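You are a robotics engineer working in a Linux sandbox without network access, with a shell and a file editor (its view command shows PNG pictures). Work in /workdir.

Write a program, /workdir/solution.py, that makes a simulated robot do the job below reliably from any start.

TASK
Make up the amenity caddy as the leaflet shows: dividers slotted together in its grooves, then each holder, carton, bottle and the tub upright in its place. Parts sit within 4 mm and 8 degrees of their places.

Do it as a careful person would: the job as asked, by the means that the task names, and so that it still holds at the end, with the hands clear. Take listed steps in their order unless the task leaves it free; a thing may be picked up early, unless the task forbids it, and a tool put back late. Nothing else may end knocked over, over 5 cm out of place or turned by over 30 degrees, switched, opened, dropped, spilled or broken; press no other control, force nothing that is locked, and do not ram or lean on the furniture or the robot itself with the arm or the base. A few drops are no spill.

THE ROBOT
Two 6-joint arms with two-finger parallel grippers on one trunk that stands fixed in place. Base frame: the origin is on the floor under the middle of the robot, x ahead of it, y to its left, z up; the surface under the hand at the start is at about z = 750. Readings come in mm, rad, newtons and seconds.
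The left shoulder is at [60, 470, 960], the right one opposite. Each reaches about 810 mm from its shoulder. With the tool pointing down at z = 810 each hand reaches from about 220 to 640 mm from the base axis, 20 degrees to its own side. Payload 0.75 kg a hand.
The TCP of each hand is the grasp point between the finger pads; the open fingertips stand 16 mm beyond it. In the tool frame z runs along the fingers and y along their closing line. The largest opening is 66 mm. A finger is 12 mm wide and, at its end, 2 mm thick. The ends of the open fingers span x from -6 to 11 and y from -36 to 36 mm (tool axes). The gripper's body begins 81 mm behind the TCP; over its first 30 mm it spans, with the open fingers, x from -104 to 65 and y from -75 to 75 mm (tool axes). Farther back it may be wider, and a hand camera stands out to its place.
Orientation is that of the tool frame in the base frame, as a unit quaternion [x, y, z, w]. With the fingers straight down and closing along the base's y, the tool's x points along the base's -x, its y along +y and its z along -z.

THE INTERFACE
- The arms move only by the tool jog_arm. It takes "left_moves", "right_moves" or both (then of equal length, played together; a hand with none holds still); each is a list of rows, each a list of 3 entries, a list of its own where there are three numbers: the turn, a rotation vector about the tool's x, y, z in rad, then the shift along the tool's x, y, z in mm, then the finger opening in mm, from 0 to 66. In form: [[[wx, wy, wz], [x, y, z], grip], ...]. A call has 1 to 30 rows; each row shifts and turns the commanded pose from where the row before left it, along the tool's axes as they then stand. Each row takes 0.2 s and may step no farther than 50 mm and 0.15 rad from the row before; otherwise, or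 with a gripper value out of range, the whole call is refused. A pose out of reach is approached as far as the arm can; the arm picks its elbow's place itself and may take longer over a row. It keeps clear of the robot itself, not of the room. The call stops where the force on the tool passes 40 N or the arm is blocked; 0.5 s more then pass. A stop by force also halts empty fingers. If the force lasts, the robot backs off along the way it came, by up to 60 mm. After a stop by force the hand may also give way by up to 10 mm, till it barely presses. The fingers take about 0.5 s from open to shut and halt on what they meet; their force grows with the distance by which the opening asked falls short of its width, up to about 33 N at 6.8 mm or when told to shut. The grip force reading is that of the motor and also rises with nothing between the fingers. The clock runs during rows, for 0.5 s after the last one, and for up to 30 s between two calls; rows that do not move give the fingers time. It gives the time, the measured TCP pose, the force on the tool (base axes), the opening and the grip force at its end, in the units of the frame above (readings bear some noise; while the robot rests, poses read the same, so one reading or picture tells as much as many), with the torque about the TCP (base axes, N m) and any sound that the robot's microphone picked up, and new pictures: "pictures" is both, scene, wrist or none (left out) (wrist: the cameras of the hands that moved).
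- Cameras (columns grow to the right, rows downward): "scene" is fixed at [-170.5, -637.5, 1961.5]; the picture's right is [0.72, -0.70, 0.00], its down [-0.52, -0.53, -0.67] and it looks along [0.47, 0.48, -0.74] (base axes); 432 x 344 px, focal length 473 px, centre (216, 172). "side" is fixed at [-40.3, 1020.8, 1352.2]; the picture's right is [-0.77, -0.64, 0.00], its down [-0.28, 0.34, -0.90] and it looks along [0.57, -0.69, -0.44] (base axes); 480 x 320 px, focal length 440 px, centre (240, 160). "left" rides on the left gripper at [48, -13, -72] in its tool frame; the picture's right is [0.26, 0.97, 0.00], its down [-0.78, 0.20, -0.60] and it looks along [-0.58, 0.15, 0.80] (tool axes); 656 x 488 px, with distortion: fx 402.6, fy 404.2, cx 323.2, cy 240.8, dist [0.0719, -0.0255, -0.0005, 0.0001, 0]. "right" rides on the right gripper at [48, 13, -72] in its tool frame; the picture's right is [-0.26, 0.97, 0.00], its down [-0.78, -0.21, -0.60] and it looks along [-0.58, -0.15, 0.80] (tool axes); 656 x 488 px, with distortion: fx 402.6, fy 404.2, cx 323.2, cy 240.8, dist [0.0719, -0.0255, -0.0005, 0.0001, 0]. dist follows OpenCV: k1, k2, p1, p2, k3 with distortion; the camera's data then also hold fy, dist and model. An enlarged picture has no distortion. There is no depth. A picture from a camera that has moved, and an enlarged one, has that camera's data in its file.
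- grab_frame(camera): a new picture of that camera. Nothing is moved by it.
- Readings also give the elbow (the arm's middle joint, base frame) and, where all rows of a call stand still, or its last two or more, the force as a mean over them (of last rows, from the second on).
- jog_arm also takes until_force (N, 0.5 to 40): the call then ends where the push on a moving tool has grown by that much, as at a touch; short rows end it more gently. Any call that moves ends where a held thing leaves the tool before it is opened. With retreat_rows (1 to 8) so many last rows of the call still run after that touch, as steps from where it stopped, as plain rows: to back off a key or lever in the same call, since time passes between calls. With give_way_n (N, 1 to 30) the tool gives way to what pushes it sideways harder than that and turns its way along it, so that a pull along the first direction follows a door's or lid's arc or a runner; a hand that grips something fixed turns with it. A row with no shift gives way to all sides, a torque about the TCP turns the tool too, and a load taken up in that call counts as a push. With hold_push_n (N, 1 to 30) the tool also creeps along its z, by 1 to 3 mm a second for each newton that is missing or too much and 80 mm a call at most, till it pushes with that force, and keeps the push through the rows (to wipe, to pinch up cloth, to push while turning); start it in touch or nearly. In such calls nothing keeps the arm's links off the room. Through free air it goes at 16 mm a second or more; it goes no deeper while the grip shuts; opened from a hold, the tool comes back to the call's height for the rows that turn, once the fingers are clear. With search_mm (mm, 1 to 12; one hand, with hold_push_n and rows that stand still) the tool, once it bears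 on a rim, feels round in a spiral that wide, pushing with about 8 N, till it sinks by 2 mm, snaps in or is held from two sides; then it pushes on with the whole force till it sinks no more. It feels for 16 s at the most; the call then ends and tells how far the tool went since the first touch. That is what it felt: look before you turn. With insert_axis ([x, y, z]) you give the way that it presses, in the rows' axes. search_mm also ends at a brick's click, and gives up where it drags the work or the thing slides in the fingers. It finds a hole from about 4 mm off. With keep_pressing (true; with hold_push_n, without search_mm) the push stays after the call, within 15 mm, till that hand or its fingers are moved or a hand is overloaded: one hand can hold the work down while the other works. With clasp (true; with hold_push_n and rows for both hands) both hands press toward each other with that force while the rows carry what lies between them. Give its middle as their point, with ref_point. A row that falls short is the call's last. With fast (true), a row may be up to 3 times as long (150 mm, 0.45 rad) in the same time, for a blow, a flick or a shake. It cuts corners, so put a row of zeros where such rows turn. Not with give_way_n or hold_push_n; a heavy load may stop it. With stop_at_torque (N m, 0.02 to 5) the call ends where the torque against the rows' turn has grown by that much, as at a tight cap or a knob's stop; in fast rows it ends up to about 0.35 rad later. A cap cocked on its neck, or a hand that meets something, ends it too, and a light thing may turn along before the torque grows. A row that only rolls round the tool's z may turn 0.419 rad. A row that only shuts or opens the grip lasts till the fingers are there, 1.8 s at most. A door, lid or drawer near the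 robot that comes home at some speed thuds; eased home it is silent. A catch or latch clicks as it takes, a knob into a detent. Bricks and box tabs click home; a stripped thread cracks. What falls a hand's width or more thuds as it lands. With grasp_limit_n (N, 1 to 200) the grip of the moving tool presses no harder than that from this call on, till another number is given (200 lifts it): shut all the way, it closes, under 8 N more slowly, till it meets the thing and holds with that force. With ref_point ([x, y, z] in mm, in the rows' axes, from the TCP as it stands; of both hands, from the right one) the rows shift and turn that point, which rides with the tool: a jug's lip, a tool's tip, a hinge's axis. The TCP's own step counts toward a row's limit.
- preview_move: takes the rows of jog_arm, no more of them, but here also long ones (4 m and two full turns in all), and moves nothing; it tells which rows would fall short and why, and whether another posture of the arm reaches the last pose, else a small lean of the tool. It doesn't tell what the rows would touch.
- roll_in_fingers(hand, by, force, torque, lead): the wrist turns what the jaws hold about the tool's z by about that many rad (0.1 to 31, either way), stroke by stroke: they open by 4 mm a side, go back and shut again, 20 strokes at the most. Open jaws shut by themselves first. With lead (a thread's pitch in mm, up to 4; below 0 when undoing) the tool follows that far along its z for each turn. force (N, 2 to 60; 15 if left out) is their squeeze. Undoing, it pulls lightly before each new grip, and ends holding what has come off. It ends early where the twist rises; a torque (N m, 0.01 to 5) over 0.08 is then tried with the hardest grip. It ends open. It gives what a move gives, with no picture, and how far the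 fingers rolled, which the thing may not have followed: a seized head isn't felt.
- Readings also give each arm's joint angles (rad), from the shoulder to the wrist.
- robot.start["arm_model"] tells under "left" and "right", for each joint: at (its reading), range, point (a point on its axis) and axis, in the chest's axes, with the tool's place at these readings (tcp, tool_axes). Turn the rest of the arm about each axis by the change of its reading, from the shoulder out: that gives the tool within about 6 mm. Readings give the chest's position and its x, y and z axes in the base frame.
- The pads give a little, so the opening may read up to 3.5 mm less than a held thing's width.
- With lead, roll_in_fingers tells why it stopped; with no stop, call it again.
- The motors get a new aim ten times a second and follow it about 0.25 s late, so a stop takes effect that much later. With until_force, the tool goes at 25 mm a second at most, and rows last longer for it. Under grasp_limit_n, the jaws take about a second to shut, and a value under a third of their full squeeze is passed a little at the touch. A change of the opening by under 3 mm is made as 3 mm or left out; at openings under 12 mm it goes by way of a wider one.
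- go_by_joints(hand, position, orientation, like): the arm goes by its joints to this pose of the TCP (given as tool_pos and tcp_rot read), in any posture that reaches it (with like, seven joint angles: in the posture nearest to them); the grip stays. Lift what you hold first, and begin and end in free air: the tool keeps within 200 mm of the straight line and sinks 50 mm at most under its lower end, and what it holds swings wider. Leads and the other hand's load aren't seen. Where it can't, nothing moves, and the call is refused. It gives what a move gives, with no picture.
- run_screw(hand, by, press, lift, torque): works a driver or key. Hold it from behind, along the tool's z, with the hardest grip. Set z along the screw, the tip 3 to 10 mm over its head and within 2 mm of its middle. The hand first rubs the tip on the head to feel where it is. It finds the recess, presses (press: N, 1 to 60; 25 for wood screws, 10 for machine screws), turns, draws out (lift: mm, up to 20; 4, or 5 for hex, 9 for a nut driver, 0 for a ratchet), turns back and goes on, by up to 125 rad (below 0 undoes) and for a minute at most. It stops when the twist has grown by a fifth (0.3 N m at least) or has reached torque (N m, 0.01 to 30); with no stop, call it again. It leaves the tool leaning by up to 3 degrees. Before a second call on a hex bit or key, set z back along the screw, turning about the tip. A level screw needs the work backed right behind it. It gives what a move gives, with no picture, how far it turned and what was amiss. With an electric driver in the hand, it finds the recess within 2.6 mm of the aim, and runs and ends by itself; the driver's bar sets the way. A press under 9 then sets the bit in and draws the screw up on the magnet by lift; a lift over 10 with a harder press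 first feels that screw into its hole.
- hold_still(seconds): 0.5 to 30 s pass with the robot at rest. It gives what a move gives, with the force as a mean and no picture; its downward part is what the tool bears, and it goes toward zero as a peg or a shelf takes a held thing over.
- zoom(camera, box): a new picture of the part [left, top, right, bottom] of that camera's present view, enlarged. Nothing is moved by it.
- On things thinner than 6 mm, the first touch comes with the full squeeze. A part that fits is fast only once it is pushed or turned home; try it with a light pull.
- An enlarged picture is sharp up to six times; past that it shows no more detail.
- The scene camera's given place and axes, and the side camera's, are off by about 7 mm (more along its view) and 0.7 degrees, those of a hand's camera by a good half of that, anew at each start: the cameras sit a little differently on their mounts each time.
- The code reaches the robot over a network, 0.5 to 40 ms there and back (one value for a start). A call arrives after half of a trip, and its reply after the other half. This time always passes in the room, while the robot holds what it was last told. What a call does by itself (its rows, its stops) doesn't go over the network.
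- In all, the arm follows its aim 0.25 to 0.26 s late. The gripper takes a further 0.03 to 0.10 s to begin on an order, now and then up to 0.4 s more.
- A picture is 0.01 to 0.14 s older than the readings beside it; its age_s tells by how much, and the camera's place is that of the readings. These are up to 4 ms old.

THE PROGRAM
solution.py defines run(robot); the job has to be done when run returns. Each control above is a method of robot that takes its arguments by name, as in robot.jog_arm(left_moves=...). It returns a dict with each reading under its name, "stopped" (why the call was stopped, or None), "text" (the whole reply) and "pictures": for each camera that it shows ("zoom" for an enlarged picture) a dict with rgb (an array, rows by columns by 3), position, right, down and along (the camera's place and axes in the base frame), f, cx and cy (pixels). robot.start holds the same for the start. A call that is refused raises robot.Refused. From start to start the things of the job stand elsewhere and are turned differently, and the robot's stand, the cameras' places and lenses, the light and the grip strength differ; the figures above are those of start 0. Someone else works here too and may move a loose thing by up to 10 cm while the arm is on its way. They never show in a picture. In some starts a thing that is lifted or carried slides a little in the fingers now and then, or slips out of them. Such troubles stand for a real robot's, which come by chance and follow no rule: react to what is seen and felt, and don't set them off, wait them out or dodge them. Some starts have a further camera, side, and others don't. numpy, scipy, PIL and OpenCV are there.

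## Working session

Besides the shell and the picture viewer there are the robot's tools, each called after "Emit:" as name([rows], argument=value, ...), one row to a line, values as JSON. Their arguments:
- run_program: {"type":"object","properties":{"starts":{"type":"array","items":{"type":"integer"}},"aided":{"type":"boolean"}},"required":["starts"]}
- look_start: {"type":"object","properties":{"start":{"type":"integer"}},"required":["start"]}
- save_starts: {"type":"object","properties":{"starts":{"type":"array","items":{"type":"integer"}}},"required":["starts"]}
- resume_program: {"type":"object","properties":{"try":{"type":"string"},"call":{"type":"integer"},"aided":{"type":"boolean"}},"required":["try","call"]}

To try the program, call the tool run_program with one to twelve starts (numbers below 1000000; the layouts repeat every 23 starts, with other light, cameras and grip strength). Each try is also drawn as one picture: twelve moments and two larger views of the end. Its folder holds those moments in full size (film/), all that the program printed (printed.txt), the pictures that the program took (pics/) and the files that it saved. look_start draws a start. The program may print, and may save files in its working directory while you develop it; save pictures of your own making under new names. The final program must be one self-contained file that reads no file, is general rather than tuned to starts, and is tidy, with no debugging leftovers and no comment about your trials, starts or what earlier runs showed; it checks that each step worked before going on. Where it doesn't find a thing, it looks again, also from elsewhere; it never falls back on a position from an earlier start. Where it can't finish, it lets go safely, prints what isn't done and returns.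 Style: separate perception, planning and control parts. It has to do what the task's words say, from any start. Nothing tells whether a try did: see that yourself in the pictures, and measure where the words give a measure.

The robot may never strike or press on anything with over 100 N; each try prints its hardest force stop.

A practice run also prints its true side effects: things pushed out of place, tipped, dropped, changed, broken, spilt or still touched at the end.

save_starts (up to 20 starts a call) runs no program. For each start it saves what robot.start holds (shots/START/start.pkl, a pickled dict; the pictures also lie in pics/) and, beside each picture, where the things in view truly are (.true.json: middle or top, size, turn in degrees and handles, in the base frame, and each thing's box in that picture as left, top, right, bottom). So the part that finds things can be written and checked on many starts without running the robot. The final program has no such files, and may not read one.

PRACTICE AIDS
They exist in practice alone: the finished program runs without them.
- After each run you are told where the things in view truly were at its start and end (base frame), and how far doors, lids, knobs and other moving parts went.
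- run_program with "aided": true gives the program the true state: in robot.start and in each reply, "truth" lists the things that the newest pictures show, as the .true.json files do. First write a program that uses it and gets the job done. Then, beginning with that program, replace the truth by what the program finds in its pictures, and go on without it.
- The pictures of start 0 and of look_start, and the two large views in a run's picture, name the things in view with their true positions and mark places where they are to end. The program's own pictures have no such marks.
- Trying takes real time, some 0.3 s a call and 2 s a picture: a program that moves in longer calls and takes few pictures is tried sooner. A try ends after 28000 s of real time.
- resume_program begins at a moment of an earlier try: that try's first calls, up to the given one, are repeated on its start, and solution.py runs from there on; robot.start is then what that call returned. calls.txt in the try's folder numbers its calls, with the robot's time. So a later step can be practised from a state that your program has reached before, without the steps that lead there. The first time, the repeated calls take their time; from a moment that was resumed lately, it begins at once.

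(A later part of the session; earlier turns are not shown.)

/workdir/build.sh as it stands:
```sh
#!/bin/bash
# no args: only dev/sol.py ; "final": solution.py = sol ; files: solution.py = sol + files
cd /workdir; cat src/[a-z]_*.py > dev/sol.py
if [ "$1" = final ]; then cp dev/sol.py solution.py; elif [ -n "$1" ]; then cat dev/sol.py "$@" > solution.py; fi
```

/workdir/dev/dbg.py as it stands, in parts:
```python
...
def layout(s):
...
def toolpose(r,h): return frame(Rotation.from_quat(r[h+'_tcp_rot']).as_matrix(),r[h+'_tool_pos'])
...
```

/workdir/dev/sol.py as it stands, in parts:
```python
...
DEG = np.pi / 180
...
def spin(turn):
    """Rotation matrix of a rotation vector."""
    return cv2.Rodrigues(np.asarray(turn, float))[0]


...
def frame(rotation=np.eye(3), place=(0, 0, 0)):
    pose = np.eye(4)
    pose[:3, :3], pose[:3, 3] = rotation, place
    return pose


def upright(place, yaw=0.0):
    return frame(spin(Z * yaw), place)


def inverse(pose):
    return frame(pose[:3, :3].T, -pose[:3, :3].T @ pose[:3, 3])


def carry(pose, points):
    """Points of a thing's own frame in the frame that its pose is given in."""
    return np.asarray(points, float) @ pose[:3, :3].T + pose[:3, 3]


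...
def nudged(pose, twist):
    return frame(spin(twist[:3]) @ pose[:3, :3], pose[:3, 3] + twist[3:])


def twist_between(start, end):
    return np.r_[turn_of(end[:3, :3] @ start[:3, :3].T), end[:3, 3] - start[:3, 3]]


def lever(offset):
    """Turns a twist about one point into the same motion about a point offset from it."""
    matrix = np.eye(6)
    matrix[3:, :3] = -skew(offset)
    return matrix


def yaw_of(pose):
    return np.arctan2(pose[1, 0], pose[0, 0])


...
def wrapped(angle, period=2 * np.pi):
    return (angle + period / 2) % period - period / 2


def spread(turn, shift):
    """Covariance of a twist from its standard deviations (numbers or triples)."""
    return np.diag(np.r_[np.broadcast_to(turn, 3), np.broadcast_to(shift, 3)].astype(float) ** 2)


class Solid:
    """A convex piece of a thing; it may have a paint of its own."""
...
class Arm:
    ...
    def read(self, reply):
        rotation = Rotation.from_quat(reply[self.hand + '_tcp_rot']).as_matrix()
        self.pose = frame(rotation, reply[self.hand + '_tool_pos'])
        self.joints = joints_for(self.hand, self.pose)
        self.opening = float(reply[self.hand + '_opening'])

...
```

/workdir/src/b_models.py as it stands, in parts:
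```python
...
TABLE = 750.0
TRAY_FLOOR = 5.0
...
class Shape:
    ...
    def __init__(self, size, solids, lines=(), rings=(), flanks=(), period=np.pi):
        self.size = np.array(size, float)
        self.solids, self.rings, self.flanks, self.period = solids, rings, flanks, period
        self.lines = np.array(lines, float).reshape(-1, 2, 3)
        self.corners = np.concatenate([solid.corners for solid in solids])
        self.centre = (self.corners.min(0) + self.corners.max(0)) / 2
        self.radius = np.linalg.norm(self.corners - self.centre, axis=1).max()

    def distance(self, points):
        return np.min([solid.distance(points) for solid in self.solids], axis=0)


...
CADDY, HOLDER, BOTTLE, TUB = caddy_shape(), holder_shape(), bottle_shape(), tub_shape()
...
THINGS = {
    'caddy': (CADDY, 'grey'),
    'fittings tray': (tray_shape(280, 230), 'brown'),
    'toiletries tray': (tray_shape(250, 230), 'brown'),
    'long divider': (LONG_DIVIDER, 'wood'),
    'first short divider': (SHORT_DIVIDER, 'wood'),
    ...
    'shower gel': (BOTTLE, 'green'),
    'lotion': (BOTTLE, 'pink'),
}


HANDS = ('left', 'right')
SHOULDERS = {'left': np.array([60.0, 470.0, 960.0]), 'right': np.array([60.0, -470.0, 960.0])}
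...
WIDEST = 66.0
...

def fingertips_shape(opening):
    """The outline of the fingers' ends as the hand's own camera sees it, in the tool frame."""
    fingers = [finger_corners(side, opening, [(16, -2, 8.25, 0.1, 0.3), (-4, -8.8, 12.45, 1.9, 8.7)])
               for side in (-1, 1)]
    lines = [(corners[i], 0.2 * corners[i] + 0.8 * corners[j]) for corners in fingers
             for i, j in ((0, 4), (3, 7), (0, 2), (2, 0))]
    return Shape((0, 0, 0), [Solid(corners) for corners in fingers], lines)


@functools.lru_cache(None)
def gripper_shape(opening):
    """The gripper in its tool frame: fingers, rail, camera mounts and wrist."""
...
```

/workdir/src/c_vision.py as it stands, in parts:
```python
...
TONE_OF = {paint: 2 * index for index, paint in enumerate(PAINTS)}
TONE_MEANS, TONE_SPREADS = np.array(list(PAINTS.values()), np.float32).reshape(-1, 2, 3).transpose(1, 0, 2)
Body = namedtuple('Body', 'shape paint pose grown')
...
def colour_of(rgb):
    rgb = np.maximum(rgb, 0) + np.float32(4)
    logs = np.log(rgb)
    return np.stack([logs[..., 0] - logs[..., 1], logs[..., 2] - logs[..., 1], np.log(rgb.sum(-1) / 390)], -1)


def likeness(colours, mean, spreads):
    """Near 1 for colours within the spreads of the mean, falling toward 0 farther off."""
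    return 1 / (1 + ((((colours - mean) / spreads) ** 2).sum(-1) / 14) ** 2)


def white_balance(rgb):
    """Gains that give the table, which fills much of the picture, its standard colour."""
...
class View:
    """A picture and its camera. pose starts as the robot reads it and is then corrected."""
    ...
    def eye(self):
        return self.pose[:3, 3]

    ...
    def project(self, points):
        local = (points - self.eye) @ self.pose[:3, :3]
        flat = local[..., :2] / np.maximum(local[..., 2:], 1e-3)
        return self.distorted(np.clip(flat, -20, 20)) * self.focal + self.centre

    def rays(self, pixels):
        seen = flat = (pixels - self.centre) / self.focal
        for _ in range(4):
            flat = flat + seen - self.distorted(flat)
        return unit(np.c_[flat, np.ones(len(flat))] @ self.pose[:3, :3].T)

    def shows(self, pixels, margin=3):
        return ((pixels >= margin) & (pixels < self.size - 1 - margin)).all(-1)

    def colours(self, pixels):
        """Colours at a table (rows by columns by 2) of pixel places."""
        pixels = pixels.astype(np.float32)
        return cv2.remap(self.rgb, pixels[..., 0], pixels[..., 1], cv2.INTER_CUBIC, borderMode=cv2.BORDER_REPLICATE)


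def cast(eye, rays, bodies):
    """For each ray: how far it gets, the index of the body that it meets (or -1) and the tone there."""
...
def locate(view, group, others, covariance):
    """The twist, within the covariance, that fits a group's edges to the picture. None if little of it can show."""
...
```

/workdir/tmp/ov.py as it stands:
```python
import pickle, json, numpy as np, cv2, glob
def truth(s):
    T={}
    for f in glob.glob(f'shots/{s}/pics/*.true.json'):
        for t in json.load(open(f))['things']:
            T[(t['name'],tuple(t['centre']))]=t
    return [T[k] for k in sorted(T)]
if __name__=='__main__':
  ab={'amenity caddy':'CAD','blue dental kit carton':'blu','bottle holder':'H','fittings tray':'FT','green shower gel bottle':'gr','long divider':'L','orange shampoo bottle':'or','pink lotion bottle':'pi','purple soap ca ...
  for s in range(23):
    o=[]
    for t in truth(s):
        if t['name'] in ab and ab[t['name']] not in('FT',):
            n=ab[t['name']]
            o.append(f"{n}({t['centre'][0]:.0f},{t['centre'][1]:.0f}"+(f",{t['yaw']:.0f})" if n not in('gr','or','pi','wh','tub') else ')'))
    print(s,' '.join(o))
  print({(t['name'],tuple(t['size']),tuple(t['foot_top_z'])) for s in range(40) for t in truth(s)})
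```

```bash
cd /workdir
cat >> src/c_vision.py <<'E'


def likely_places(view, shape, paint, floor, veils, count=6):
    """Upright poses at which a thing's top face matches the picture, mapped onto the plane of that face."""
    cell, half = 2.0, int(np.hypot(*shape.size[:2]) / 4) + 6
    xs, ys = np.meshgrid(np.arange(150, 760, cell), np.arange(-700, 760, cell))
    points = np.dstack([xs, ys, np.full(xs.shape, floor + shape.size[2])])
    pixels = view.project(points)
    tone = TONE_OF[paint]
    match = likeness(colour_of(view.colours(pixels)), TONE_MEANS[tone], TONE_SPREADS[tone] * (1, 1, 1.3)) - 0.5
    seen = view.shows(pixels) & ((points - view.eye) @ view.pose[:3, 2] > 0)
    if not seen.any():
        return []
    coarse = np.dstack(np.meshgrid(*(np.arange(4.0, size, 8) for size in view.size)))
    veiled = cast(view.eye, view.rays(coarse.reshape(-1, 2)), veils)[1].reshape(coarse.shape[:2]) >= 0
    spots = np.minimum(pixels[seen].astype(int) // 8, np.array(veiled.shape[::-1]) - 1)
    seen[seen] = ~veiled[spots[:, 1], spots[:, 0]]
    window = tuple(slice(where.min(), where.max() + 1) for where in np.nonzero(seen))
    match, points = np.where(seen, match, 0).astype(np.float32)[window], points[window]
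    grid = np.dstack(np.meshgrid(*[np.arange(-half, half + 1) * cell] * 2, [shape.size[2] - 0.05]))
    best, best_yaw = np.full(match.shape, -1.0), np.zeros(match.shape)
    step = min(10 * DEG, max(shape.size[1], 8) / shape.size[0] / 2)
    for yaw in np.arange(0, np.pi, step) if shape.period else [0.0]:
        local = grid @ spin(Z * yaw)
        outside = shape.hull.distance(local * (1, 1, 0) + Z * (shape.size[2] - 0.05))
        top = outside < 0.3
        for bore in (solid for solid in shape.solids if solid.paint == 'bore'):
            top &= bore.distance(local) > 0
        around = ~top & (outside < 8)
        kernel = (top / top.sum() - around / around.sum()).astype(np.float32)
        score = cv2.filter2D(match, -1, kernel, borderType=cv2.BORDER_CONSTANT)
        best_yaw[score > best], best = yaw, np.maximum(score, best)
    poses = []
    while len(poses) < count and best.max() > 0.15:
        spot = np.unravel_index(best.argmax(), best.shape)
        poses.append(upright((*points[spot][:2], floor), best_yaw[spot]))
        best[np.linalg.norm(points - points[spot], axis=2) < max(12, shape.size[0] / 4)] = -1
    return poses
E
cat > src/d_belief.py <<'E'


# ======================================================================================
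# Perception, part 2: what all pictures tell together
# ======================================================================================

ARM_BIAS, ARM_SWAY, CAMERA_MOUNT = spread(2.5 * DEG, 6), spread(0.7 * DEG, 2.5), spread(0.35 * DEG, 4)
SWAY_LENGTH = 300.0
STANDING = spread(np.array([0.2, 0.2, 4]) * DEG, (7, 7, 0.3))
NUDGED = spread(np.array([0.3, 0.3, 1.5]) * DEG, (2, 2, 0.5))
SLID = spread(2 * DEG, 2.5)
GOOD_FIT, ENOUGH_EDGES = 0.55, 14


class Belief:
    """A Kalman filter over the things' poses, the cameras' mounts and the errors of the arms' readings.

    Each pose is kept in the frame of its parent: the base (None), a hand or another thing. An
    arm's error is a fixed bias plus a sway that changes as the arm moves.
    """

    def __init__(self, readings, cameras):
        keys = [(hand, kind) for hand in HANDS for kind in ('bias', 'sway', 'camera')] + list(THINGS)
        self.slots = {key: slice(6 * index, 6 * index + 6) for index, key in enumerate(keys)}
        self.covariance = np.zeros((6 * len(keys), 6 * len(keys)))
        self.poses, self.parents, self.errors, self.facing = {}, {}, {}, {}
        self.readings, self.swayed_at = dict(readings), dict(readings)
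        self.openings = dict.fromkeys(HANDS, WIDEST)
        for hand in HANDS:
            self.put((hand, 'camera'), inverse(readings[hand]) @ cameras[hand], CAMERA_MOUNT, hand)
            for kind, doubt in (('bias', ARM_BIAS), ('sway', ARM_SWAY)):
                self.errors[hand, kind] = np.zeros(6)
                self.loosen((hand, kind), doubt)

    def put(self, key, pose, doubt, parent=None):
        self.poses[key], self.parents[key] = pose, parent
        self.covariance[self.slots[key]] = self.covariance[:, self.slots[key]] = 0
        self.loosen(key, doubt)

    def forget(self, name):
        self.poses.pop(name, None)
        self.facing.pop(name, None)

    def loosen(self, key, doubt):
        self.covariance[self.slots[key], self.slots[key]] += doubt

    def sway(self, hand):
        """Let an arm's error change by as much as the way since its last picture allows."""
        moved = twist_between(self.swayed_at[hand], self.readings[hand])
        kept = np.exp(-(moved[3:] @ moved[3:] + 400 ** 2 * moved[:3] @ moved[:3]) / SWAY_LENGTH ** 2)
        slot = self.slots[hand, 'sway']
        self.errors[hand, 'sway'] *= kept
        self.covariance[slot] *= kept
        self.covariance[:, slot] *= kept
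        self.loosen((hand, 'sway'), ARM_SWAY * (1 - kept ** 2) + spread(0.05 * DEG, 0.15))
        self.swayed_at[hand] = self.readings[hand]

    def error(self, hand):
        return self.errors[hand, 'bias'] + self.errors[hand, 'sway']

    def as_read(self, hand, tool):
        """The reading at which the tool truly has this pose."""
        return nudged(tool, -self.error(hand))

    def pose(self, key):
        """Where a hand's tool, a camera or a thing is in the base frame."""
        if key in HANDS:
            return nudged(self.readings[key], self.error(key))
        return self.poses[key] if self.parents[key] is None else self.pose(self.parents[key]) @ self.poses[key]

    def slopes(self, key):
        """How that pose's twist follows from the filter's state."""
        slopes = np.zeros((6, len(self.covariance)))
        if key in HANDS:
            slopes[:, self.slots[key, 'bias']] = slopes[:, self.slots[key, 'sway']] = np.eye(6)
        elif self.parents[key] is None:
            slopes[:, self.slots[key]] = np.eye(6)
        else:
            parent = self.pose(self.parents[key])
            slopes = lever(self.pose(key)[:3, 3] - parent[:3, 3]) @ self.slopes(self.parents[key])
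            slopes[:, self.slots[key]] = np.kron(np.eye(2), parent[:3, :3])
        return slopes

    def slopes_from(self, key, observer):
        return self.slopes(key) - lever(self.pose(key)[:3, 3] - self.pose(observer)[:3, 3]) @ self.slopes(observer)

    def doubt_from(self, key, observer):
        slopes = self.slopes_from(key, observer)
        return slopes @ self.covariance @ slopes.T

    def known(self):
        return [name for name in THINGS if name in self.poses]

    def load(self, hand):
        return next((name for name in self.known() if self.parents[name] == hand), None)

    def body(self, key):
        if key in HANDS:
            return Body(fingertips_shape(self.openings[key]), 'black', self.pose(key), 0)
        return Body(*THINGS[key], self.pose(key), 0)

    def bodies(self, but=()):
        return [self.body(name) for name in self.known() if name not in but]

    def veil(self, hand, tool=None):
        """A gripper as something that hides things."""
        pose = self.pose(hand) if tool is None else tool
        return Body(gripper_shape(round(self.openings[hand])), 'black', pose, 2)

    def surroundings(self, name):
        return [] if name in HANDS else self.bodies(but=[name]) + [self.veil(hand) for hand in HANDS]

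    def sight(self, view, hand, key, slack, turned=False):
        view.pose, body = self.pose((hand, 'camera')), self.body(key)
        body = body._replace(pose=body.pose @ upright((0, 0, 0), np.pi * turned))
        return locate(view, [body], self.surroundings(key), self.doubt_from(key, (hand, 'camera')) + slack)

    def absorb(self, hand, key, sighting, slack):
        """Correct everything by a sighting. One that the filter can't explain means that the thing has moved."""
        information = sighting.information * 4 * min(1, 25 / sighting.count)
        slopes = self.slopes_from(key, (hand, 'camera'))
        for moved in (False, True):
            weight = np.linalg.solve(np.eye(6) + information @ slopes @ self.covariance @ slopes.T, information)
            if moved or key in HANDS or sighting.twist @ weight @ sighting.twist < 30:
                break
            self.loosen(key, 4 * slack)
        gain = self.covariance @ slopes.T @ weight
        change = gain @ sighting.twist
        self.covariance -= gain @ slopes @ self.covariance
        self.covariance = (self.covariance + self.covariance.T) / 2
        for other, slot in self.slots.items():
            if other in self.errors:
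                self.errors[other] += change[slot]
            elif other in self.poses:
                self.poses[other] = nudged(self.poses[other], change[slot])

    def observe(self, view, hand, key):
        """Look for a known thing near its place: True if it is there, False if not, None if the view can't tell."""
        slack = np.zeros((6, 6)) if key in HANDS else NUDGED if self.parents[key] is None else SLID
        if key not in HANDS:
            self.loosen(key, slack / 400)
        sighting = self.sight(view, hand, key, slack)
        if sighting is None or sighting.count < ENOUGH_EDGES:
            return None
        if sighting.quality < GOOD_FIT:
            return False
        self.absorb(hand, key, sighting, slack)
        return True

    def weigh_facing(self, view, hand, name):
        """Gather evidence on which way round a nearly symmetric thing stands, and turn it if that says so."""
        fits = [self.sight(view, hand, name, spread(0.1 * DEG, 0.3), turned) for turned in (False, True)]
        if None not in fits:
            evidence = self.facing.get(name, 0) + (fits[0].quality - fits[1].quality) * fits[0].count
            if evidence < 0:
                self.poses[name] = self.poses[name] @ upright((0, 0, 0), np.pi)
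            self.facing[name] = abs(evidence)

    def search(self, view, hand, name):
        """Look for a thing all over a picture. True if it is found."""
        shape, paint = THINGS[name]
        view.pose = self.pose((hand, 'camera'))
        floor = TABLE + TRAY_FLOOR * (name in PARTS)
        best, best_pose = None, None
        for pose in likely_places(view, shape, paint, floor, [self.veil(hand) for hand in HANDS]):
            if overlaps(shape, pose, self.bodies(but=[name] + TRAYS * (name in PARTS))):
                continue
            self.put(name, pose, STANDING)
            sighting = self.sight(view, hand, name, NUDGED)
            if sighting and sighting.count >= 2 * ENOUGH_EDGES and (not best or sighting.quality > best.quality):
                best, best_pose = sighting, pose
                if best.quality > 0.8:
                    break
        self.forget(name)
        if not best or best.quality < GOOD_FIT + 0.05:
            return False
        self.put(name, best_pose, STANDING)
        self.absorb(hand, name, best, NUDGED)
        if shape.period > np.pi:
            self.weigh_facing(view, hand, name)
        return True


def overlaps(shape, pose, bodies):
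    """Whether a thing at this pose would share its room with one of the bodies."""
    probes = carry(pose, shape.centre + np.outer([-0.3, 0, 0.3], X * shape.size[0]))
    return any(body.shape.distance(carry(inverse(body.pose), probes)).min() < 4 for body in bodies)
E
python - <<'E'
b=open('/workdir/src/b_models.py').read()
b=b.replace("        self.centre = (","        self.hull = Solid(self.corners)\n        self.centre = (")
b=b.replace("""    'lotion': (BOTTLE, 'pink'),
}
""","""    'lotion': (BOTTLE, 'pink'),
}
TRAYS = ['fittings tray', 'toiletries tray']
PARTS = [name for name in THINGS if name not in ['caddy'] + TRAYS]
""")
b=b.replace("def fingertips_shape","@functools.lru_cache(None)\ndef fingertips_shape")
open('/workdir/src/b_models.py','w').write(b)
c=open('/workdir/src/c_vision.py').read()
c=c.replace("""        outside = shape.hull.distance(local * (1, 1, 0) + Z * (shape.size[2] - 0.05))
""","""        outside = shape.hull.distance(local)
""").replace("grid = np.dstack(np.meshgrid(*[np.arange(-half, half + 1) * cell] * 2, [shape.size[2] - 0.05]))","""us, vs = np.meshgrid(*[np.arange(-half, half + 1) * cell] * 2)
    grid = np.dstack([us, vs, np.full(us.shape, shape.size[2] - 0.05)])""")
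open('/workdir/src/c_vision.py','w').write(c)
E
./build.sh; cat > tmp/t6.py <<'E'
import sys; sys.path.insert(0,'dev')
from dbg import *
def cmp(B,P,names):
    o=[]
    for n in names:
        if n not in B.poses: o.append(n+' MISSING'); continue
        c=[m for m in P if THINGS[m]==THINGS[n]]
        if not c: continue
        m=min(c,key=lambda m:np.linalg.norm(P[m][:3,3]-B.pose(n)[:3,3])); per=THINGS[n][0].period
        d=B.pose(n)[:3,3]-P[m][:3,3]; y=wrapped(yaw_of(B.pose(n))-yaw_of(P[m]),per)/DEG if per else 0
        o.append(f"{n[:6]}({d[0]:.0f},{d[1]:.0f},{y:.0f}"+(f",f{B.facing[n]:.0f})" if n in B.facing else ")"))
    return ' '.join(o)
if __name__=='__main__':
  for s in(0,3,10,21):
    S=pickle.load(open(f'runs/006_start{s}/shots.pkl','rb')); P=layout(s); r=S['start']
    G={h:white_balance(r['pictures'][h]['rgb']) for h in HANDS}
    B=Belief({h:toolpose(r,h) for h in HANDS},{h:View(r['pictures'][h],G[h]).pose for h in HANDS})
    own={'left':['fittings tray']+PARTS[:5],'right':['toiletries tray']+PARTS[5:]}
    for k in(0,5,6,7,2):
        r=S['shots'][k]
        for h in HANDS: B.readings[h]=toolpose(r,h)
        for h in HANDS:
            t=time.time(); v=View(r['pictures'][h],G[h]); B.sway(h); res=[B.observe(v,h,h)]
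            for n in['caddy']+own[h]:
                if n in B.poses:
                    res.append(B.observe(v,h,n))
                    if res[-1] and n in B.facing: B.weigh_facing(v,h,n)
                elif k or n=='caddy': res.append('S' if B.search(v,h,n) else 's')
            print(s,k,h,''.join(str(x)[0] for x in res),f'{time.time()-t:.1f}s',end=' | ')
        print()
    print(cmp(B,P,THINGS))
E
python tmp/t6.py
```

```text
0 0 left TS 0.4s | 0 0 right TT 0.1s | 
0 5 left TNSSSsSS 2.5s | 0 5 right TNsSSSSSSSS 1.6s | 
0 6 left FNTTTSTT 0.3s | 0 6 right TNsTTTTTNTT 0.4s | 
0 7 left TTTTNTTT 0.2s | 0 7 right TTsTTTTNNNT 0.3s | 
0 2 left TTTFNNNT 0.1s | 0 2 right TTsNNNNNTNN 0.3s | 
caddy(2,3,-0,f211) fittin(-132,5,-0) toiletries tray MISSING long d(5,-24,180,f38) first (5,5,-0,f2) second(4,4,180,f4) first (5,4,-0) second(4,4,-1) tub(-0,3,0) dental(-1,4,-0) shower(-0,5,-0) soap(0,5,-0) shampo(-0,3,0) condit(1,4,0) shower(-1,3,0) lotion(1,3,0)
3 0 left TS 0.3s | 3 0 right TT 0.2s | 
3 5 left TNSSSsSS 2.0s | 3 5 right FNSSSSsSsSS 2.0s | 
3 6 left TNTTTSTT 0.3s | 3 6 right TNFTTTsTsTT 0.9s | 
3 7 left TTTTNTTT 0.2s | 3 7 right TTTFFFSFsNF 0.7s | 
3 2 left TTTFNNTN 0.1s | 3 2 right TTTNNFTNSNN 0.6s | 
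caddy(-20,23,0,f347) fittin(-24,22,1) toilet(-8,33,-89) long d(-23,-7,-179,f49) first (-24,21,1,f3) second(-23,20,-179,f0) first (-23,23,0) second(-25,22,0) tub(-21,37,0) dental(-19,34,1) shower(-21,38,1) soap(-17,22,1) shampo(-22,37,0) condit(-17,23,0) shower(-23,38,0) lotion(-21,36,0)
10 0 left TS 1.3s | 10 0 right TT 0.1s | 
10 5 left TNsSSsSS 3.5s | 10 5 right TNsSSSSSSSS 1.3s | 
10 6 left TNsTTsTT 0.5s | 10 6 right TNsTTTNTNTT 0.3s | 
10 7 left TTsTTSNN 0.7s | 10 7 right FTsTTTNNNNT 0.3s | 
10 2 left TTsFNNNT 0.4s | 10 2 right TTSNNTTNTNN 0.5s | 
caddy(-13,25,2,f152) fittings tray MISSING toilet(-20,594,1) long d(-17,-5,-179,f52) first (-20,23,1,f2) second(-17,22,1,f2) first (-19,26,1) second(-16,26,1) tub(-2,23,0) dental(-3,22,2) shower(-6,23,1) soap(-6,24,2) shampo(-3,26,0) condit(-6,27,0) shower(-2,25,0) lotion(-4,25,0)
21 0 left TS 0.2s | 21 0 right TT 0.1s | 
21 5 left TNSSSsSS 2.3s | 21 5 right FNsSSSSSSSS 1.6s | 
21 6 left TNTTTSTT 0.3s | 21 6 right TNsTTTTTFTT 0.6s | 
21 7 left TTTTNTTT 0.2s | 21 7 right TTsTTTTNNNT 0.3s | 
21 2 left TTTFNNNT 0.1s | 21 2 right TTsNNNNNTNN 0.2s | 
caddy(-15,-2,0,f225) fittin(-16,-3,0) toiletries tray MISSING long d(-16,-31,-180,f35) first (-16,-2,0,f1) second(-16,-3,-180,f1) first (-16,-2,-0) second(-16,-2,-0) tub(-15,-3,0) dental(-15,-3,-1) shower(-15,-2,-0) soap(-15,-2,-1) shampo(-14,-3,0) condit(-14,-3,0) shower(-15,-4,0) lotion(-14,-3,0)
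```

```bash
cd /workdir; python - <<'E'
import sys; sys.path.insert(0,'tmp')
from ov import truth
from collections import defaultdict
import numpy as np
D=defaultdict(list)
for s in range(40):
    T=truth(s); c=[t for t in T if t['name']=='amenity caddy'][0]['centre']; L=[t for t in T if t['name']=='long divider'][0]['centre']
    for t in T:
        if not any(k in t['name'] for k in('divider','holder','bottle','carton','tub','caddy')): D[t['name']].append([t['centre'][0]-(L[0]+18),t['centre'][1]-(L[1]-295),*t['size'],t['yaw'],t['tilt'],*t['foot_top_z']])
for k,v in D.items(): v=np.array(v); print(k,len(v),v.min(0),v.max(0))
E
```

```text
fittings tray 27 [ -1. 294. 280. 230.  18. -92.   0. 750. 768.] [  0. 295. 280. 230.  18. -89.   0. 750. 768.]
toiletries tray 38 [ -10. -312.  250.  230.   11.  -92.    0.  750.  761.] [   7. -285.  250.  230.   11.  -89.    0.  750.  761.]
folded teal t-shirt 10 [  20. -597.  215.  244.   21.  -91.    0.  748.  772.] [  33. -588.  215.  244.   21.  -89.    0.  771.  791.]
```

```bash
cd /workdir; ls; cat build.sh; wc -l src/*; cat src/a_head.py
```

```text
build.sh
dev
pics
runs
shots
solution.py
src
start0
tmp
#!/bin/bash
# no args: only dev/sol.py ; "final": solution.py = sol ; files: solution.py = sol + files
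cd /workdir; cat src/[a-z]_*.py > dev/sol.py
if [ "$1" = final ]; then cp dev/sol.py solution.py; elif [ -n "$1" ]; then cat dev/sol.py "$@" > solution.py; fi
  148 src/a_head.py
  209 src/b_models.py
  328 src/c_vision.py
  187 src/d_belief.py
   62 src/f_control.py
  934 total
"""Make up the amenity caddy as its leaflet shows.

The caddy is drawn to where both arms reach it, filled in the leaflet's order and slid back.
One hand carries each part while the other hand's camera watches it go in.

Parts of this file: geometry, models, perception, planning, control, job.
Units are mm, rad and s. A pose is a 4 x 4 matrix; a twist is a small turn about a
thing's origin followed by a shift, both along the base's axes.
"""
import functools
import itertools
from collections import namedtuple

import cv2
import numpy as np
from scipy.ndimage import gaussian_filter1d, maximum_filter1d
from scipy.spatial import ConvexHull
from scipy.spatial.transform import Rotation


# ======================================================================================
# Geometry
# ======================================================================================

X, Y, Z = np.eye(3)
DEG = np.pi / 180


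def unit(v):
    return v / np.maximum(np.linalg.norm(v, axis=-1, keepdims=True), 1e-12)


def skew(v):
    return np.array([[0, -v[2], v[1]], [v[2], 0, -v[0]], [-v[1], v[0], 0]], float)


def spin(turn):
    """Rotation matrix of a rotation vector."""
    return cv2.Rodrigues(np.asarray(turn, float))[0]


def turn_of(rotation):
    return Rotation.from_matrix(rotation).as_rotvec()


def frame(rotation=np.eye(3), place=(0, 0, 0)):
    pose = np.eye(4)
    pose[:3, :3], pose[:3, 3] = rotation, place
    return pose


def upright(place, yaw=0.0):
    return frame(spin(Z * yaw), place)


def inverse(pose):
    return frame(pose[:3, :3].T, -pose[:3, :3].T @ pose[:3, 3])


def carry(pose, points):
    """Points of a thing's own frame in the frame that its pose is given in."""
    return np.asarray(points, float) @ pose[:3, :3].T + pose[:3, 3]


def shifted(pose, shift):
    return frame(pose[:3, :3], pose[:3, 3] + shift)


def nudged(pose, twist):
    return frame(spin(twist[:3]) @ pose[:3, :3], pose[:3, 3] + twist[3:])


def twist_between(start, end):
    return np.r_[turn_of(end[:3, :3] @ start[:3, :3].T), end[:3, 3] - start[:3, 3]]


def lever(offset):
    """Turns a twist about one point into the same motion about a point offset from it."""
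    matrix = np.eye(6)
    matrix[3:, :3] = -skew(offset)
    return matrix


def yaw_of(pose):
    return np.arctan2(pose[1, 0], pose[0, 0])


def tilt_of(pose):
    return np.arccos(np.clip(pose[2, 2], -1, 1))


def wrapped(angle, period=2 * np.pi):
    return (angle + period / 2) % period - period / 2


def spread(turn, shift):
    """Covariance of a twist from its standard deviations (numbers or triples)."""
    return np.diag(np.r_[np.broadcast_to(turn, 3), np.broadcast_to(shift, 3)].astype(float) ** 2)


class Solid:
    """A convex piece of a thing; it may have a paint of its own."""

    def __init__(self, corners, paint=None):
        self.corners = np.array(corners, float)
        planes = np.unique(ConvexHull(self.corners).equations.round(7), axis=0)
        self.normals, self.offsets = planes[:, :3], planes[:, 3]
        self.paint = paint

    def distance(self, points):
        """About how far the points lie outside; below zero inside."""
        return (points @ self.normals.T + self.offsets).max(-1)

    def hit(self, eye, rays, grown=0.0):
        """How far along each ray the solid begins (inf for a miss), and at which face."""
        slope = rays @ self.normals.T
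        slope[np.abs(slope) < 1e-9] = 1e-9
        reach = (grown - self.offsets - self.normals @ eye) / slope
        entries = np.where(slope < 0, reach, -np.inf)
        enter, leave = entries.max(1), np.where(slope > 0, reach, np.inf).min(1)
        return np.where((enter < leave) & (leave > 0), enter, np.inf), entries.argmax(1)


def block(xs, ys, zs, paint=None):
    return Solid(list(itertools.product(xs, ys, zs)), paint)


def circle(radius, z, x=0.0, count=24):
    angles = np.arange(count) * 2 * np.pi / count
    return np.c_[x + radius * np.cos(angles), radius * np.sin(angles), np.full(count, z)]


def drum(radius, bottom, top, x=0.0, paint=None):
    return Solid(np.r_[circle(radius, bottom, x), circle(radius, top, x)], paint)


def rectangle(length, width, z):
    return np.array([[-length, -width, 2 * z], [length, -width, 2 * z],
                     [length, width, 2 * z], [-length, width, 2 * z]]) / 2


def loop_lines(polygon):
    return list(zip(polygon, np.roll(polygon, -1, axis=0)))


def prism_lines(polygon, depth):
    polygon = np.array(polygon, float)
    return loop_lines(polygon) + loop_lines(polygon + depth) + list(zip(polygon, polygon + depth))
```

```bash
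cd /workdir; cat src/b_models.py
```

```text
# ======================================================================================
# Models: the things, the leaflet's plan and the robot
# ======================================================================================

TABLE = 750.0
TRAY_FLOOR = 5.0
CADDY_SIZE, CADDY_WALL, CADDY_FLOOR = (252.0, 116.0, 44.0), 10.0, 10.0
GROOVE_WIDTH, GROOVE_DEPTH = 5.0, 4.0
LONG_GROOVE, SHORT_GROOVES = -9.5, (-29.5, 58.5)
BORES, BORE_RADIUS = (-19.5, 19.5), 16.25


class Shape:
    """How a thing looks. Its origin is the middle of its foot, x its length and z its height.

    lines are straight edges, rings are (radius, z, x) and flanks are (radius, bottom, top) of
    round sides. period is the yaw after which it looks the same, 0 for a round thing.
    """

    def __init__(self, size, solids, lines=(), rings=(), flanks=(), period=np.pi):
        self.size = np.array(size, float)
        self.solids, self.rings, self.flanks, self.period = solids, rings, flanks, period
        self.lines = np.array(lines, float).reshape(-1, 2, 3)
        self.corners = np.concatenate([solid.corners for solid in solids])
        self.hull = Solid(self.corners)
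        self.centre = (self.corners.min(0) + self.corners.max(0)) / 2
        self.radius = np.linalg.norm(self.corners - self.centre, axis=1).max()

    def distance(self, points):
        return np.min([solid.distance(points) for solid in self.solids], axis=0)


def box_shape(length, width, height):
    solid = block((-length / 2, length / 2), (-width / 2, width / 2), (0, height))
    return Shape((length, width, height), [solid], prism_lines(rectangle(length, width, 0), Z * height))


def basin_solids(length, width, height, wall, floor):
    x, y = length / 2, width / 2
    return ([block((-x, x), (-y, y), (0, floor))]
            + [block((-x, x), (s * y, s * (y - wall)), (0, height)) for s in (-1, 1)]
            + [block((s * x, s * (x - wall)), (-y, y), (0, height)) for s in (-1, 1)])


def notched(start, end, places, width, depth):
    """The corners along a side from start to (not with) end, with notches at these distances."""
    start, along = np.array(start, float), unit(np.subtract(end, start))
    corners = [start]
    for place in sorted(places):
        first, last = start + along * (place - width / 2), start + along * (place + width / 2)
        corners += [first, first + depth, last + depth, last]
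    return corners


def caddy_shape():
    length, width, height = CADDY_SIZE
    inner = rectangle(length - 2 * CADDY_WALL, width - 2 * CADDY_WALL, CADDY_FLOOR)
    x, y = inner[2, :2]
    sides = [([x + g for g in SHORT_GROOVES], -Y), ([y + LONG_GROOVE], X),
             ([x - g for g in SHORT_GROOVES], Y), ([y - LONG_GROOVE], -X)]
    cavity = [corner for (start, end), (places, way) in zip(loop_lines(inner), sides)
              for corner in notched(start, end, places, GROOVE_WIDTH, way * GROOVE_DEPTH)]
    lines = prism_lines(rectangle(length, width, 0), Z * height) + prism_lines(cavity, Z * (height - CADDY_FLOOR))
    solids, tall = basin_solids(*CADDY_SIZE, CADDY_WALL, CADDY_FLOOR), (CADDY_FLOOR, height + 0.02)
    wide, deep = np.array([-0.5, 0.5]) * GROOVE_WIDTH, np.array([-0.02, GROOVE_DEPTH])
    for side in (-1, 1):
        solids.append(block(side * (x + deep), LONG_GROOVE + wide, tall, 'groove'))
        solids += [block(place + wide, side * (y + deep), tall, 'groove') for place in SHORT_GROOVES]
    solids.append(block((-47, 47), (-width / 2 - 0.02, -width / 2), (12, 32), 'label'))
    lines += loop_lines(np.array([(u, -width / 2, z) for u, z in ((-47, 12), (47, 12), (47, 32), (-47, 32))]))
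    return Shape(CADDY_SIZE, solids, lines, period=2 * np.pi)


def tray_shape(length, width):
    lines = prism_lines(rectangle(length, width, 0), Z * 11)
    return Shape((length, width, 11), basin_solids(length, width, 11, 4, TRAY_FLOOR), lines)


def divider_shape(length, top_slots=(), foot_slots=()):
    x, height = length / 2, 34.0
    face = (notched((-x, -2, 0), (x, -2, 0), [x + s for s in foot_slots], GROOVE_WIDTH, Z * 17) + [(x, -2, 0)]
            + notched((x, -2, height), (-x, -2, height), [x - s for s in top_slots], GROOVE_WIDTH, -Z * 17)
            + [(-x, -2, height)])
    cuts = [-x] + [s + side * GROOVE_WIDTH / 2 for s in (*top_slots, *foot_slots) for side in (-1, 1)] + [x]
    solids = [block(xs, (-2, 2), (0, height)) for xs in zip(cuts[::2], cuts[1::2])]
    solids.append(block((-x, x), (-2, 2), (0, 17) if top_slots else (17, height)))
    return Shape((length, 4, height), solids, prism_lines(face, Y * 4), period=2 * np.pi)


def holder_shape():
    shape = box_shape(81, 53, 48)
    shape.solids += [drum(BORE_RADIUS, 47.9, 48.02, x, 'bore') for x in BORES]
    shape.rings = [(BORE_RADIUS, 48.03, x) for x in BORES]
    return shape


def bottle_shape():
    body = Solid(np.r_[circle(15.5, 0), circle(15.5, 73), circle(12.5, 77)])
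    return Shape((31, 31, 95), [body, drum(12.5, 77, 95)], rings=[(15.5, 0, 0), (12.5, 95, 0)],
                 flanks=[(15.5, 3, 71), (12.5, 79, 94)], period=0)


def tub_shape():
    return Shape((52, 52, 74), [drum(26, 0, 74)], rings=[(26, 0, 0), (26, 74, 0)], flanks=[(26, 2, 72)], period=0)


CADDY, HOLDER, BOTTLE, TUB = caddy_shape(), holder_shape(), bottle_shape(), tub_shape()
LONG_DIVIDER = divider_shape(239, top_slots=SHORT_GROOVES)
SHORT_DIVIDER = divider_shape(103, foot_slots=[LONG_GROOVE])
LARGE_CARTON, SMALL_CARTON = box_shape(80, 32, 68), box_shape(52, 32, 62)

# name: (shape, paint)
THINGS = {
    'caddy': (CADDY, 'grey'),
    'fittings tray': (tray_shape(280, 230), 'brown'),
    'toiletries tray': (tray_shape(250, 230), 'brown'),
    'long divider': (LONG_DIVIDER, 'wood'),
    'first short divider': (SHORT_DIVIDER, 'wood'),
    'second short divider': (SHORT_DIVIDER, 'wood'),
    'first holder': (HOLDER, 'wood'),
    'second holder': (HOLDER, 'wood'),
    'tub': (TUB, 'teal'),
    'dental kit': (LARGE_CARTON, 'blue'),
    'shower cap': (LARGE_CARTON, 'yellow'),
    'soap': (SMALL_CARTON, 'purple'),
    'shampoo': (BOTTLE, 'orange'),
    'conditioner': (BOTTLE, 'white'),
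    'shower gel': (BOTTLE, 'green'),
    'lotion': (BOTTLE, 'pink'),
}
TRAYS = ['fittings tray', 'toiletries tray']
PARTS = [name for name in THINGS if name not in ['caddy'] + TRAYS]


HANDS = ('left', 'right')
SHOULDERS = {'left': np.array([60.0, 470.0, 960.0]), 'right': np.array([60.0, -470.0, 960.0])}
UPPER_ARM, FOREARM, HAND_LENGTH, ELBOW_KINK = 305.94, 300.0, 199.7, 0.1974
WIDEST = 66.0
FINGERTIP = np.array([3.1, 0.0, 16.0])
CAMERA_PLACES = {'left': np.array([48.0, -13.0, -72.0]), 'right': np.array([48.0, 13.0, -72.0])}


def other_hand(hand):
    return HANDS[hand == 'left']


def finger_corners(side, opening, sections):
    """Sections of a finger are rows of z, x from, x to, inner y and outer y, with y from the pad's face."""
    return np.array([(x, side * (opening / 2 + y), z) for z, x0, x1, y0, y1 in sections
                     for x in (x0, x1) for y in (y0, y1)])


@functools.lru_cache(None)
def fingertips_shape(opening):
    """The outline of the fingers' ends as the hand's own camera sees it, in the tool frame."""
    fingers = [finger_corners(side, opening, [(16, -2, 8.25, 0.1, 0.3), (-4, -8.8, 12.45, 1.9, 8.7)])
               for side in (-1, 1)]
    lines = [(corners[i], 0.2 * corners[i] + 0.8 * corners[j]) for corners in fingers
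             for i, j in ((0, 4), (3, 7), (0, 2), (2, 0))]
    return Shape((0, 0, 0), [Solid(corners) for corners in fingers], lines)


@functools.lru_cache(None)
def gripper_shape(opening):
    """The gripper in its tool frame: fingers, rail, camera mounts and wrist."""
    sections = [(16, -2, 8.3, 0, 2), (-34, -21, 22, 4, 24.5), (-48, -28, 26, 4, 26), (-76, -20, 20, 6, 28)]
    solids = [Solid(finger_corners(side, opening, sections)) for side in (-1, 1)]
    solids += [block((-28, 28), (-76, 76), (-112, -76)), block((28, 66), (-24, 24), (-102, -78)),
               block((-106, -28), (-26, 26), (-150, -84)), block((-36, 36), (-36, 36), (-225, -112))]
    return Shape((170, 152, 0), solids)


def arm_links(hand, joints):
    """The elbow, the wrist and the tool's pose at these joint angles."""
    waist, shoulder, elbow, forearm, wrist, roll = joints
    plane = spin(Z * waist)
    lower = plane @ spin(Y * (shoulder + elbow))
    rotation = lower @ spin(Z * forearm) @ spin(Y * wrist) @ spin(Z * roll)
    elbow_place = SHOULDERS[hand] + (plane @ spin(Y * (shoulder + ELBOW_KINK)))[:, 2] * UPPER_ARM
    wrist_place = elbow_place + lower[:, 2] * FOREARM
    return elbow_place, wrist_place, frame(rotation, wrist_place + rotation[:, 2] * HAND_LENGTH)


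def tool_at(hand, joints):
    return arm_links(hand, joints)[2]


def stretch(hand, tool):
    """From the shoulder to the wrist."""
    return tool[:3, 3] - tool[:3, 2] * HAND_LENGTH - SHOULDERS[hand]


def joints_for(hand, tool):
    """Joint angles for a tool pose, elbow up; for a pose too far off, those of the stretched arm."""
    wrist = stretch(hand, tool)
    span = min(np.linalg.norm(wrist), UPPER_ARM + FOREARM - 0.5)
    waist, slope = np.arctan2(wrist[1], wrist[0]), np.arctan2(np.hypot(*wrist[:2]), wrist[2])
    upper = slope - np.arccos(min((UPPER_ARM ** 2 + span ** 2 - FOREARM ** 2) / (2 * UPPER_ARM * span), 1))
    lower = slope + np.arccos(min((FOREARM ** 2 + span ** 2 - UPPER_ARM ** 2) / (2 * FOREARM * span), 1))
    turn = (spin(Z * waist) @ spin(Y * lower)).T @ tool[:3, :3]
    return np.array([waist, upper - ELBOW_KINK, lower - upper + ELBOW_KINK, np.arctan2(turn[1, 2], turn[0, 2]),
                     np.arccos(np.clip(turn[2, 2], -1, 1)), np.arctan2(turn[2, 1], -turn[2, 0])])


def tool_rotation(heading, lean=0.0, bank=0.0):
    """Fingers down with the camera looking along the heading, then leaning that way, then banked sideways."""
    return spin(Z * heading) @ spin(-Y * lean) @ spin(X * bank) @ np.diag([-1.0, 1.0, -1.0])
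```

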